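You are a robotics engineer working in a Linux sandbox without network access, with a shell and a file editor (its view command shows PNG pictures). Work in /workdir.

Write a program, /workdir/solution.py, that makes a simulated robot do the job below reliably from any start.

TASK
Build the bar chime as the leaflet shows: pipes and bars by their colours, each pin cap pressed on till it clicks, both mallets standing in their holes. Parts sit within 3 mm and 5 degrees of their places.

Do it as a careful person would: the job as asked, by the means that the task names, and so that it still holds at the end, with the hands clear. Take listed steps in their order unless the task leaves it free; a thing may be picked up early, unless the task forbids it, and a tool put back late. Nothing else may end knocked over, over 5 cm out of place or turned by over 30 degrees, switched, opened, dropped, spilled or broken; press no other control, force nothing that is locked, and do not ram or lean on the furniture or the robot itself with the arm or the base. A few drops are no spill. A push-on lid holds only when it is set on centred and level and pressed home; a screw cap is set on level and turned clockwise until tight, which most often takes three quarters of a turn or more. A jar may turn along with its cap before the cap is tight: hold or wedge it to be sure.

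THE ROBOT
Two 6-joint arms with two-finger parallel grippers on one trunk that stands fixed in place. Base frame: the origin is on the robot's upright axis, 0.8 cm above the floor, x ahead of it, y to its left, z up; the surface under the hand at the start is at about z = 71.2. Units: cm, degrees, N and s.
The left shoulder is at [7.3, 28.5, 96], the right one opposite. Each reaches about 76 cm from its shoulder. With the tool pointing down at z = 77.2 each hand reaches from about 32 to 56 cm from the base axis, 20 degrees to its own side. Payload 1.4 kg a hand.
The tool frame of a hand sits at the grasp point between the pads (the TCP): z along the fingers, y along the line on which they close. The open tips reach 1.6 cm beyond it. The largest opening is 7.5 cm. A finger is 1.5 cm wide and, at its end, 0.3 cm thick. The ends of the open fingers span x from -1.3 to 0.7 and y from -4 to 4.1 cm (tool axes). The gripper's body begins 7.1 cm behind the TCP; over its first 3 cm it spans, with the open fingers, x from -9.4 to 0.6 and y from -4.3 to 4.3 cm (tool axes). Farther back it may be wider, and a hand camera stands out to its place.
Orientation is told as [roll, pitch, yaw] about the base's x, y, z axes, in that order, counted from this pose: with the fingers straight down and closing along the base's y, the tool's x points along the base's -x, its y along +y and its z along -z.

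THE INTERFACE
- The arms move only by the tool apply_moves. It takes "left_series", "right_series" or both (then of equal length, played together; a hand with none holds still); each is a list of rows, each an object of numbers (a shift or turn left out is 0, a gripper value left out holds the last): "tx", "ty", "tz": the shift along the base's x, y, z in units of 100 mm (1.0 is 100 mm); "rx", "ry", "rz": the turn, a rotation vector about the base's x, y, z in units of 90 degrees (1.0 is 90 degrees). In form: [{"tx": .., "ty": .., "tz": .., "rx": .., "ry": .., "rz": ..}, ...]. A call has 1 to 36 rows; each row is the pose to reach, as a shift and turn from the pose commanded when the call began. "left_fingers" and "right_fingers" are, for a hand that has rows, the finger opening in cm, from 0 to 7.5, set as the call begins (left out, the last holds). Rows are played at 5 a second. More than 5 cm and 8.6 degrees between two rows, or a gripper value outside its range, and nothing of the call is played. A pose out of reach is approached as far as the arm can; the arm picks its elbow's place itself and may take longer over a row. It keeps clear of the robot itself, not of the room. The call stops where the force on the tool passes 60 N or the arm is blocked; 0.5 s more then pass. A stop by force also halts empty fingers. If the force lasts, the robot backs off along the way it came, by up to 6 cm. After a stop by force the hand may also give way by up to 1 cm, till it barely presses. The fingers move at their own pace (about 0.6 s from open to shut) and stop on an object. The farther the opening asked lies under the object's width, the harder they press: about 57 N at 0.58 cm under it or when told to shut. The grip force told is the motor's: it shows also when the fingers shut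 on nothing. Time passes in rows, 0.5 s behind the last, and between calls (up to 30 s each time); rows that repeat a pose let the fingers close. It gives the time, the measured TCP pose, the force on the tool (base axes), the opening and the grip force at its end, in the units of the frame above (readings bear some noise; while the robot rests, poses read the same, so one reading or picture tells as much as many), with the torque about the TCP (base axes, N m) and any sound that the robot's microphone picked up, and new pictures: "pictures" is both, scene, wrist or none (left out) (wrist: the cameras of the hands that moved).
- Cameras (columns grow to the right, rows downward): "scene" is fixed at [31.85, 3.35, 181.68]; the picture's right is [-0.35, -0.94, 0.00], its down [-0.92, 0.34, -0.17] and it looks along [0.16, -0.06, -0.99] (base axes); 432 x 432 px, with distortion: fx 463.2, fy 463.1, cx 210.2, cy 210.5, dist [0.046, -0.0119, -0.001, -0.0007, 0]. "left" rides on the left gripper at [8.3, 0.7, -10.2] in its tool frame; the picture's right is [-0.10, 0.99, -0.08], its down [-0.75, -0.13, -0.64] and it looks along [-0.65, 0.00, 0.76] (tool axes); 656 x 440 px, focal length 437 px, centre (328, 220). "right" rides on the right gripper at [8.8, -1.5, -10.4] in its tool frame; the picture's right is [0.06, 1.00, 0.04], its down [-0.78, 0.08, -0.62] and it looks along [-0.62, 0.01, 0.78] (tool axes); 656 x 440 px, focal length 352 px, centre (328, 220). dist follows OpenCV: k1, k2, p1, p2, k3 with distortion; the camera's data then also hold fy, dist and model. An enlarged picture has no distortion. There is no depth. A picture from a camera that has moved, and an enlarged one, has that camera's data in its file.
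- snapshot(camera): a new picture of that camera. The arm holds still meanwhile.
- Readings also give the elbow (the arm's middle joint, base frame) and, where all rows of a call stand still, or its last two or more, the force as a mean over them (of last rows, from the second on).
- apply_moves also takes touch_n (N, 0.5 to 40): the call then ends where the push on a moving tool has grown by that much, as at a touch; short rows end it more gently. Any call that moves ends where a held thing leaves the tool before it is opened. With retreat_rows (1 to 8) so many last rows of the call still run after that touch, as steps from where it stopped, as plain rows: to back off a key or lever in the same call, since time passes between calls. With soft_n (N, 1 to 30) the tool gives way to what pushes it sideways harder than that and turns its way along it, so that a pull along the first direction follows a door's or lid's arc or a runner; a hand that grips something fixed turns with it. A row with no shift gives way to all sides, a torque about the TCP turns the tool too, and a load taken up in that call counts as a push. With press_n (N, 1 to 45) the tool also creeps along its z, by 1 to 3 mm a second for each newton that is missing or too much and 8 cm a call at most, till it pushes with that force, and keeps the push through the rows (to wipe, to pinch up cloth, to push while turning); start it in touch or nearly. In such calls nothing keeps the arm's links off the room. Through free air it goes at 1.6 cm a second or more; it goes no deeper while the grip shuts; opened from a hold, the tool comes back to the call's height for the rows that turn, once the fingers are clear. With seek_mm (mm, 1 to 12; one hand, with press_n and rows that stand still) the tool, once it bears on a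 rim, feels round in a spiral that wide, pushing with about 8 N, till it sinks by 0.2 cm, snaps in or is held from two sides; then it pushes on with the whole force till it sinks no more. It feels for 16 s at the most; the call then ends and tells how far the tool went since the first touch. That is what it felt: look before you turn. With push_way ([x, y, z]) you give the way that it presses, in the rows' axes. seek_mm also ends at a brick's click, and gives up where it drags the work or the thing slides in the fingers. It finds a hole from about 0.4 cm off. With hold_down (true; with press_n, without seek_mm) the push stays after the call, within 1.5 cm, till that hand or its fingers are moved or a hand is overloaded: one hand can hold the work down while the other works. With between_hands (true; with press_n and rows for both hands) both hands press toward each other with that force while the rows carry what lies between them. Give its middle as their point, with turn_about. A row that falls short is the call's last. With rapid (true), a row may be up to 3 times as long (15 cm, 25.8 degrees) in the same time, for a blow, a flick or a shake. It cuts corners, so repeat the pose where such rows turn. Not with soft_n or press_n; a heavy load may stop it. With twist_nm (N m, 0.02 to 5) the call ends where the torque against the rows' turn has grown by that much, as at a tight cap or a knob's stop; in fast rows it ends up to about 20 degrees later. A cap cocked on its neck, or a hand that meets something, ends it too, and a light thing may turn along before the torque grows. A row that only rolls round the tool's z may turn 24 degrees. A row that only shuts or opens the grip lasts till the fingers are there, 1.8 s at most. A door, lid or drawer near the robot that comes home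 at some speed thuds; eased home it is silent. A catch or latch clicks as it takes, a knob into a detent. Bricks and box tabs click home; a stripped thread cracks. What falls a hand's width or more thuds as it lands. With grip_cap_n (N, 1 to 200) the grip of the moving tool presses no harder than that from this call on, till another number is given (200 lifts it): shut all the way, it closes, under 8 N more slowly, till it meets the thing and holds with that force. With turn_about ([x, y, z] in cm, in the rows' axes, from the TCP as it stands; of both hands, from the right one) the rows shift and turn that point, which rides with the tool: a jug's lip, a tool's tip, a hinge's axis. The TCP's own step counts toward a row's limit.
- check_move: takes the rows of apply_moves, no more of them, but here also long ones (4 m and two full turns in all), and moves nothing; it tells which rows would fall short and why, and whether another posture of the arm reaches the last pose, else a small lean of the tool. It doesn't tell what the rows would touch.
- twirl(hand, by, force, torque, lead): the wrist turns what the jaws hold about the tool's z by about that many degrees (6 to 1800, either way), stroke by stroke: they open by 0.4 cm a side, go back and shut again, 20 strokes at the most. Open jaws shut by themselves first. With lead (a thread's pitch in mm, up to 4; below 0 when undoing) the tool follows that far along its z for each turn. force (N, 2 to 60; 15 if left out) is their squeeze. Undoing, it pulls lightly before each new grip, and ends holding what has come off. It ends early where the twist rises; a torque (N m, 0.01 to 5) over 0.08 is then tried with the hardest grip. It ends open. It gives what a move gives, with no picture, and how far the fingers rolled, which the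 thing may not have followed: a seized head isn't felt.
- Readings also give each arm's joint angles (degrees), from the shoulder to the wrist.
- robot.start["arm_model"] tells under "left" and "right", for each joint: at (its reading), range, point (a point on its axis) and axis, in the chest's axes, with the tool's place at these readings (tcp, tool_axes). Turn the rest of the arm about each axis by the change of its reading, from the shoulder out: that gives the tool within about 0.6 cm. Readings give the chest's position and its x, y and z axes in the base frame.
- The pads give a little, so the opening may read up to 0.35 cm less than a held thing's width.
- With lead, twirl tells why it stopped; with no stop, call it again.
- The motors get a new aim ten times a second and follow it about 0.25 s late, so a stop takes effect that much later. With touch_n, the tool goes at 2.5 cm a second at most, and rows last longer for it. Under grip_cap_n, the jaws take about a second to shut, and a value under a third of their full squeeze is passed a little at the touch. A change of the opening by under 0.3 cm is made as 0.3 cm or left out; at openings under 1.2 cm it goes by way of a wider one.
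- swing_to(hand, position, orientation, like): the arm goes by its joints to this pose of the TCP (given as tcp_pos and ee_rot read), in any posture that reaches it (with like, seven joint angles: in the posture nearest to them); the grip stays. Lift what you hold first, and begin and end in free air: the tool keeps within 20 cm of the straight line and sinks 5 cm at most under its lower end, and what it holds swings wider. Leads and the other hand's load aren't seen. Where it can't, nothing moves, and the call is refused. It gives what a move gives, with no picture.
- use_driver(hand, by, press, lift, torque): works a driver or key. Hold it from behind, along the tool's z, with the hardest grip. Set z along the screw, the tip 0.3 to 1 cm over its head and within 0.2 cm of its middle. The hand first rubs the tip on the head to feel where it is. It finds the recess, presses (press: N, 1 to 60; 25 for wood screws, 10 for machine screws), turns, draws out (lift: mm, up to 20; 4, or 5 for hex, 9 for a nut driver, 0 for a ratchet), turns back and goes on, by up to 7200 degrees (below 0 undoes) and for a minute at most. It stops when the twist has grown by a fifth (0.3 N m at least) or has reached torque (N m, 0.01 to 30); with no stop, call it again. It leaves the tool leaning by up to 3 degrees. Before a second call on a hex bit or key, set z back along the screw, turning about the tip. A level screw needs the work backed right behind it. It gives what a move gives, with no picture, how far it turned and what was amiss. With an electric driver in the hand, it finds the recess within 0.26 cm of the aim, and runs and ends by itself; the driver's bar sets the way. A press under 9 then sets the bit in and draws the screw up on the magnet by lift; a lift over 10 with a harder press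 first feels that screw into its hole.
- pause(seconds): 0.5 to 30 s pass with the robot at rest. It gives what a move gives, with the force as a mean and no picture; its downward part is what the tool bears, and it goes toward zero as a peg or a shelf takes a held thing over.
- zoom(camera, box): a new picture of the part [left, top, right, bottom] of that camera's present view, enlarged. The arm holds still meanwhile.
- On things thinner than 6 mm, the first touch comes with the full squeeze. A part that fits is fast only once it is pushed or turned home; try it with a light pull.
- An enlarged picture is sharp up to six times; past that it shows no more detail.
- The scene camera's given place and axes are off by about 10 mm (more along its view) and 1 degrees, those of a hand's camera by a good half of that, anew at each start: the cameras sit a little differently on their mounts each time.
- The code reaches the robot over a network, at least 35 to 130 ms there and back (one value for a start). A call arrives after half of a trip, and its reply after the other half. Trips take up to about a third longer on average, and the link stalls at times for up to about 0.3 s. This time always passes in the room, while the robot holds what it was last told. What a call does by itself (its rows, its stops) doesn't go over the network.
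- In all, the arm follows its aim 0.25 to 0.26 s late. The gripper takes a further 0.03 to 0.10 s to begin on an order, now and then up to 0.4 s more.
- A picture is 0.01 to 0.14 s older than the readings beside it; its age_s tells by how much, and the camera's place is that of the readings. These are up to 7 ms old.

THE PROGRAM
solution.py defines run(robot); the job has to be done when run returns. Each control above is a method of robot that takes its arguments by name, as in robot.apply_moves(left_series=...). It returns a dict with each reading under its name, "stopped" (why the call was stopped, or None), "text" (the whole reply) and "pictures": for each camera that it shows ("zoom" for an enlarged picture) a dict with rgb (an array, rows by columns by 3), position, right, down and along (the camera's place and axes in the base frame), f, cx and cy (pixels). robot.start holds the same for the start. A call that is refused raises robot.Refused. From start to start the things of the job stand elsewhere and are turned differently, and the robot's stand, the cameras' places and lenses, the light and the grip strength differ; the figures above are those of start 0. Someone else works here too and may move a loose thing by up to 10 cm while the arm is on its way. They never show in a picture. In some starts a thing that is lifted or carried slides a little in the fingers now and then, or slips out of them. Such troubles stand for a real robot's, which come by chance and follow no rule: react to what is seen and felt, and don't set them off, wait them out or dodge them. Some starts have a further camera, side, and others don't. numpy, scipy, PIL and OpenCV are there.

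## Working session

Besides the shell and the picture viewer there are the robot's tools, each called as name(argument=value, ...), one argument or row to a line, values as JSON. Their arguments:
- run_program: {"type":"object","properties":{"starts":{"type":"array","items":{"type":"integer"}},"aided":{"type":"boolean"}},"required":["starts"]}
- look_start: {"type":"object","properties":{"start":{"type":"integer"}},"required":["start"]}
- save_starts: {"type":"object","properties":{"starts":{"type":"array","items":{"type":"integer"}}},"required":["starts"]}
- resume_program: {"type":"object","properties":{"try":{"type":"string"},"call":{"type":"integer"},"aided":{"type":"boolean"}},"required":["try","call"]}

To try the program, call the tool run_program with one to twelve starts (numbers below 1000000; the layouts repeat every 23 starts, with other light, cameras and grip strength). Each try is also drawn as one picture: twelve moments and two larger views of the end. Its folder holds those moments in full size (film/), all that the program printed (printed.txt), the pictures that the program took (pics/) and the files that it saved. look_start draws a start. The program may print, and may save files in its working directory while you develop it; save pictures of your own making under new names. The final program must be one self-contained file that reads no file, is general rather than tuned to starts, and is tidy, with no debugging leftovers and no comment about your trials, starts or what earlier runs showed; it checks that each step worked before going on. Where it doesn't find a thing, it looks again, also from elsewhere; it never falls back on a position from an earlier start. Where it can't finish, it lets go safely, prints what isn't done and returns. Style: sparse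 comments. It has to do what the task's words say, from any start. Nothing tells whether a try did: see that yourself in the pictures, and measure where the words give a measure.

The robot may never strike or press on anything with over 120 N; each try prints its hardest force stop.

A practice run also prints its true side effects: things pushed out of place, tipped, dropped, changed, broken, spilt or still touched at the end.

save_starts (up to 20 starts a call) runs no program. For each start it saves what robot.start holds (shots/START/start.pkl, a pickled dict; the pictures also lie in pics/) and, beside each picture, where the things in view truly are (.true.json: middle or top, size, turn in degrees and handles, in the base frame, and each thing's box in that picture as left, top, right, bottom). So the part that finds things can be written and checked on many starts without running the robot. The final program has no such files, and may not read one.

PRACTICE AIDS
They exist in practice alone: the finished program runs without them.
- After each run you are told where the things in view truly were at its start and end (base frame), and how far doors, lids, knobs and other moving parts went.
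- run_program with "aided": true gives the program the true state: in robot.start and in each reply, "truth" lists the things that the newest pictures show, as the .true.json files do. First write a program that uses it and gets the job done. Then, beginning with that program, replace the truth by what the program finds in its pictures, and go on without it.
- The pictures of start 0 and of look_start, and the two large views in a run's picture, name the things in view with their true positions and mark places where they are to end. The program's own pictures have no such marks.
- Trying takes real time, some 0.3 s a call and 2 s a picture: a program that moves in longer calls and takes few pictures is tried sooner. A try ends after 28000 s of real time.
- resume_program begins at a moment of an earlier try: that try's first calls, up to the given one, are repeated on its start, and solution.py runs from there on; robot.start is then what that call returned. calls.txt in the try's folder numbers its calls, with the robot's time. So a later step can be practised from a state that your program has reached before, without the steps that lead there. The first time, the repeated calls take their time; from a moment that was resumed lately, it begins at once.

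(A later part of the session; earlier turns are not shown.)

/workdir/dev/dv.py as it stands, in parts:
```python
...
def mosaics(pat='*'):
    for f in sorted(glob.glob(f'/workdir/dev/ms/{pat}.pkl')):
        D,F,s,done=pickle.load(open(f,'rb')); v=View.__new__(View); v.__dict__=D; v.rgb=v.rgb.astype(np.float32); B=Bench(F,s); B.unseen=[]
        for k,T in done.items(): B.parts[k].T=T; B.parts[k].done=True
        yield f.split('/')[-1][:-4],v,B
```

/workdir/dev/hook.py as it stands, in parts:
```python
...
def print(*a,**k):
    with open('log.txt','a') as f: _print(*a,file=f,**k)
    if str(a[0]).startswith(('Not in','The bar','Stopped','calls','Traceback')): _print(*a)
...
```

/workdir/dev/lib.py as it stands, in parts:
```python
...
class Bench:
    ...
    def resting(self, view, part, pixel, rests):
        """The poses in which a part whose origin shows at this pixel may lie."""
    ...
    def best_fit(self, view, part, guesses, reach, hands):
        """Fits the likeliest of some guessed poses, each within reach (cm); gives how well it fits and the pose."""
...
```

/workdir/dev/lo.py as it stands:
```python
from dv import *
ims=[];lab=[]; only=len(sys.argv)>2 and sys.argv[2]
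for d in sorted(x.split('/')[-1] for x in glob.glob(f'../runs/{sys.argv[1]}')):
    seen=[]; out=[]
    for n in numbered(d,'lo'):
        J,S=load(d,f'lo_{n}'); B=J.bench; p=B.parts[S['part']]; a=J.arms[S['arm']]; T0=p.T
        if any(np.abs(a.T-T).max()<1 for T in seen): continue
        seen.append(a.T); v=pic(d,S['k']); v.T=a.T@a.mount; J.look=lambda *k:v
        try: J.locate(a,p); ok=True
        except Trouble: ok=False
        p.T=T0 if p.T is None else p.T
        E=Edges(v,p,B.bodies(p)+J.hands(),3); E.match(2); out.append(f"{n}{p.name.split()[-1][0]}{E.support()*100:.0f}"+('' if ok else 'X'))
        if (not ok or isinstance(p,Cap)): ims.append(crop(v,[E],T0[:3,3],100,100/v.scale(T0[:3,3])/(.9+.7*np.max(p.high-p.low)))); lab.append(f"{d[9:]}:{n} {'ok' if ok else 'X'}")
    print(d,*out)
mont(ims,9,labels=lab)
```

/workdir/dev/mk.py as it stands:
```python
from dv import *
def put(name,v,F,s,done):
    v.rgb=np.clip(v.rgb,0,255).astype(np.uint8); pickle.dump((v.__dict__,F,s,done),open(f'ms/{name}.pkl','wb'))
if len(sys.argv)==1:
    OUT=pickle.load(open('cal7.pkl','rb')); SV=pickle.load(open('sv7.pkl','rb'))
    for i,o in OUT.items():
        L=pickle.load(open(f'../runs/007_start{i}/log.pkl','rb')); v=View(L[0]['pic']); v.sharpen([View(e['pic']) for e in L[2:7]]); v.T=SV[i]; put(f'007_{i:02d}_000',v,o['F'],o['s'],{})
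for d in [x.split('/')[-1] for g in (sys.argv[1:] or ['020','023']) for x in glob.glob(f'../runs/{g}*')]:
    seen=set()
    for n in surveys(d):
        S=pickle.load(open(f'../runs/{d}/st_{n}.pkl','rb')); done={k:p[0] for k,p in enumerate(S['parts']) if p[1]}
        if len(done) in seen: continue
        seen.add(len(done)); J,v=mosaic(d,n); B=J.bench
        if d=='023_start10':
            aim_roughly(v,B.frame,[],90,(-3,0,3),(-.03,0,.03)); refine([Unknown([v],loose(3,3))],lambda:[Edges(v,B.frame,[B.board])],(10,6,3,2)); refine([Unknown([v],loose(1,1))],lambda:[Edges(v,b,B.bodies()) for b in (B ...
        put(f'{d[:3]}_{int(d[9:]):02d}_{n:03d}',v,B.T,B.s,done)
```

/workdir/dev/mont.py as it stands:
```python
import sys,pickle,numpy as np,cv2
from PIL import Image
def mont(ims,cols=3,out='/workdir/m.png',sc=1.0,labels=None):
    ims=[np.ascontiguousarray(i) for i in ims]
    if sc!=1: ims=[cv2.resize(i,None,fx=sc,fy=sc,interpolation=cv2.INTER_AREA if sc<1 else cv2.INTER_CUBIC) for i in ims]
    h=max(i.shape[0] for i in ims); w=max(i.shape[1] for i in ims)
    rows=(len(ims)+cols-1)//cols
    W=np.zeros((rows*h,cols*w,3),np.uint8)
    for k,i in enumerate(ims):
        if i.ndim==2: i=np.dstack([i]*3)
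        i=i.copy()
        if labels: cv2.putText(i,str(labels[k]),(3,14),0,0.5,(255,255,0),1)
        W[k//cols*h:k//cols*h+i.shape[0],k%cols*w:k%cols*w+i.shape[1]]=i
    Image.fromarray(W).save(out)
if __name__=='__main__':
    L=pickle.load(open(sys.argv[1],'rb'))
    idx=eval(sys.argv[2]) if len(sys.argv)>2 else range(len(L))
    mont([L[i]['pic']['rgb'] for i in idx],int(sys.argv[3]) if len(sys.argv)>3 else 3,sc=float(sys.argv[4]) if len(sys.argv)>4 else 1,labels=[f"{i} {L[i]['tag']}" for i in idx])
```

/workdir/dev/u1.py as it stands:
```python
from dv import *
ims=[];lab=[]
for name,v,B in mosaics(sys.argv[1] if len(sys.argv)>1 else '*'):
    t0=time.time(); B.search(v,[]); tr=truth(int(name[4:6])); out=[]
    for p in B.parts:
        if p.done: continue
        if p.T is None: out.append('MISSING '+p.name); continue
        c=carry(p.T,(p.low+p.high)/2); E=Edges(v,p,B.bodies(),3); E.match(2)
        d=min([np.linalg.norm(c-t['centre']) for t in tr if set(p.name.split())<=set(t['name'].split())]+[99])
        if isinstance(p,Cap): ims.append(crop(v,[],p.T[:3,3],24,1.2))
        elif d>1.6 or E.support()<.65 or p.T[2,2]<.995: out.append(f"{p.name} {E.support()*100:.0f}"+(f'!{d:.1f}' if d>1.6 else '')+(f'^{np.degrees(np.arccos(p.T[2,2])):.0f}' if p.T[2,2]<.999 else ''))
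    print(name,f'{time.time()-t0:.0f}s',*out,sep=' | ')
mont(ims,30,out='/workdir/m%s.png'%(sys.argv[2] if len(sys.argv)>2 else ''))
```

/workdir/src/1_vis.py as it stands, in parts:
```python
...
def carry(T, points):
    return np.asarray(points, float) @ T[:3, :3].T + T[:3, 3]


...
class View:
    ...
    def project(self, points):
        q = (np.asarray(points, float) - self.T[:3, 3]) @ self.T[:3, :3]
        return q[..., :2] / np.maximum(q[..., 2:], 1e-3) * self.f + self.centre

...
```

View /workdir/m3.png

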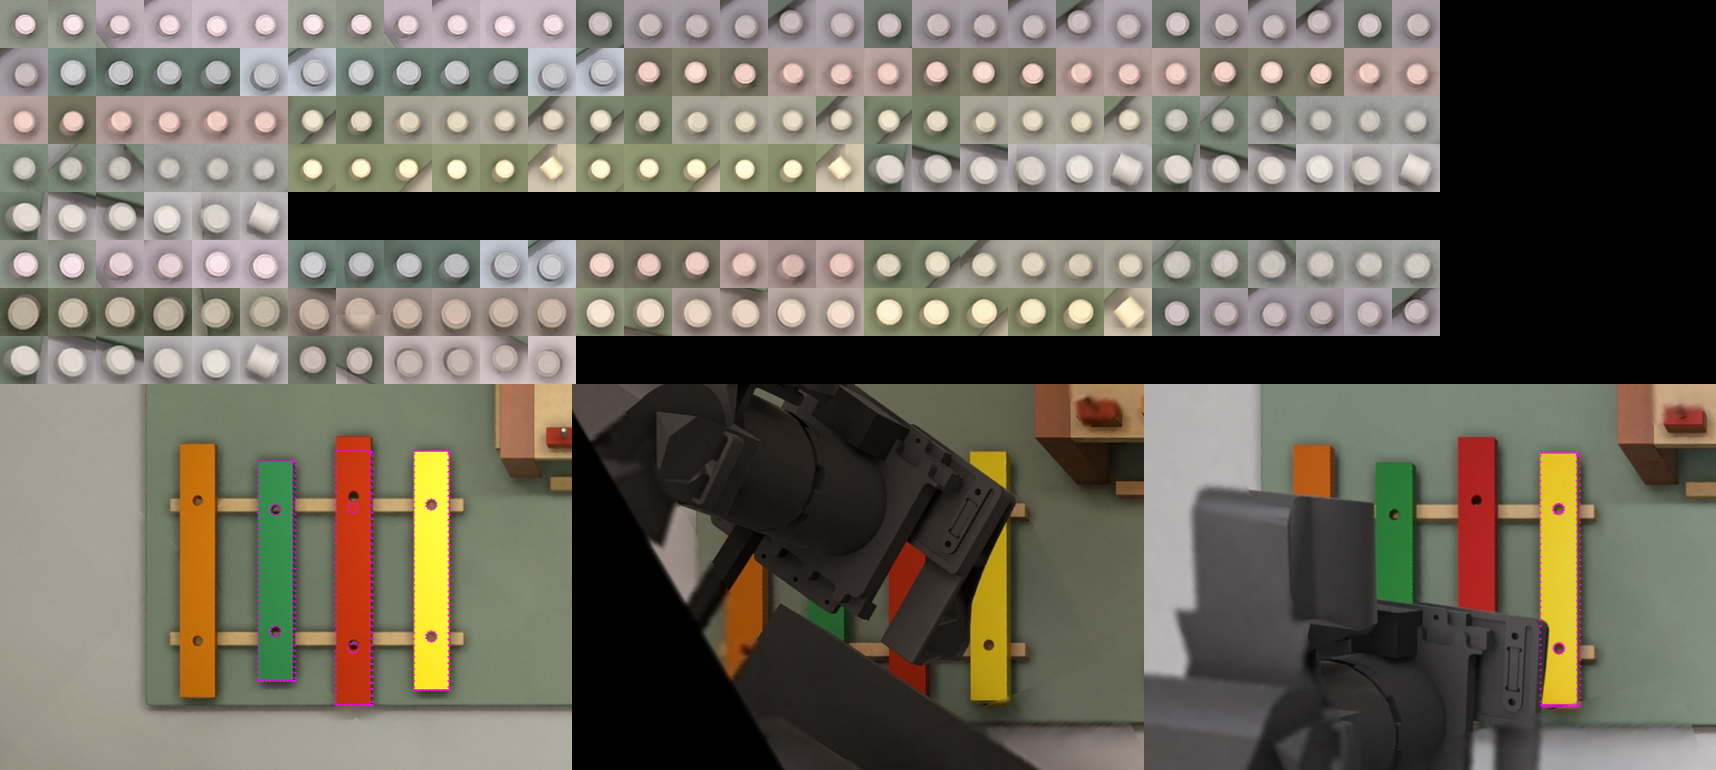

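```bash
cd /workdir/dev; cat > a.py <<'EOF'
from dv import *
for name,v,B in itertools.chain(mosaics('023_03_062'),mosaics('023_08_058'),mosaics('023_02_062')):
  print(name)
  for y in (25.5,36.5,20,31):
    spot=v.project(carry(B.T,(-13.3*B.s,y*B.s,-6.3))); out=[]
    for p in B.bars[:4]:
        sh,T=B.best_fit(v,p,B.resting(v,p,spot,p.rests),p.reach,[]); out.append(f'{sh:.2f}/{T[2,3]-B.mat_z:.2f}')
    print(y,out)
EOF
timeout 300 python a.py
```

```text
023_03_062
25.5 ['0.72/1.25', '0.73/1.24', '0.74/1.25', '0.34/1.25']
36.5 ['0.70/1.24', '0.82/1.24', '0.65/1.25', '0.47/1.25']
20 ['0.26/1.25', '0.71/1.25', '0.97/1.24', '0.31/1.25']
31 ['0.36/1.25', '0.38/1.25', '0.47/1.25', '0.90/1.25']
023_08_058
25.5 ['0.95/1.32', '0.69/1.32', '0.75/1.32', '0.34/1.32']
36.5 ['0.64/1.32', '0.78/1.32', '0.62/1.32', '0.38/1.32']
20 ['0.22/1.32', '0.31/1.32', '0.92/1.32', '0.54/1.32']
31 ['0.31/1.32', '0.32/1.32', '0.52/1.32', '0.96/1.32']
023_02_062
25.5 ['0.89/1.26', '0.79/1.26', '0.75/1.26', '0.38/1.26']
36.5 ['0.66/1.26', '0.77/1.26', '0.64/1.26', '0.40/1.26']
20 ['0.30/1.26', '0.58/1.26', '0.95/1.26', '0.34/1.26']
31 ['0.36/1.26', '0.44/1.26', '0.47/1.26', '0.69/1.26']
```

```bash
cd /workdir && wc -l src/*.py && ls dev runs
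```

```text
  474 src/1_vis.py
  206 src/2_kit.py
  241 src/3_arm.py
  235 src/4_bench.py
  192 src/5_plan.py
  249 src/6_eyes.py
  141 src/7_job.py
 1738 total
dev:
D5.pkl
P.pkl
a.py
arm0.py
base0.py
bun.py
bundle.py
cal7.pkl
collect.py
dv.py
ed.py
fitframe.py
full.py
geo0.py
h1.py
hook.py
lib.py
lib_old.py
lo.py
log.py
m1.py
m2.py
m3.py
m4.py
m5.py
mk.py
mont.py
ms
p1.py
p2.py
poses5.pkl
s.py
sv7.pkl
t10.py
t11.py
t12.py
t13.py
t14.py
t15.py
t16.py
t2.py
t3.py
t4.py
t5.py
t6.py
t7.py
t8.py
t9.py
t_kin.py
u1.py
u2.py
u3.py
vis.py
w1.py
w2.py

runs:
002_start1
003_start0
004_start0
005_start0
006_start0
007_start0
007_start1
007_start10
007_start11
007_start2
007_start3
007_start4
007_start5
007_start6
007_start7
007_start8
007_start9
008_start0
008_start1
008_start10
008_start11
008_start2
008_start3
008_start4
008_start5
008_start6
008_start7
008_start8
008_start9
009_start0
009_start7
010_start9
011_start9
012_start9
013_start9
014_start9
015_start9
016_start9
017_start9
018_start9
019_start9
020_start0
020_start9
021_start9
022_start9
023_start1
023_start10
023_start2
023_start3
023_start4
023_start8
024_start9
```

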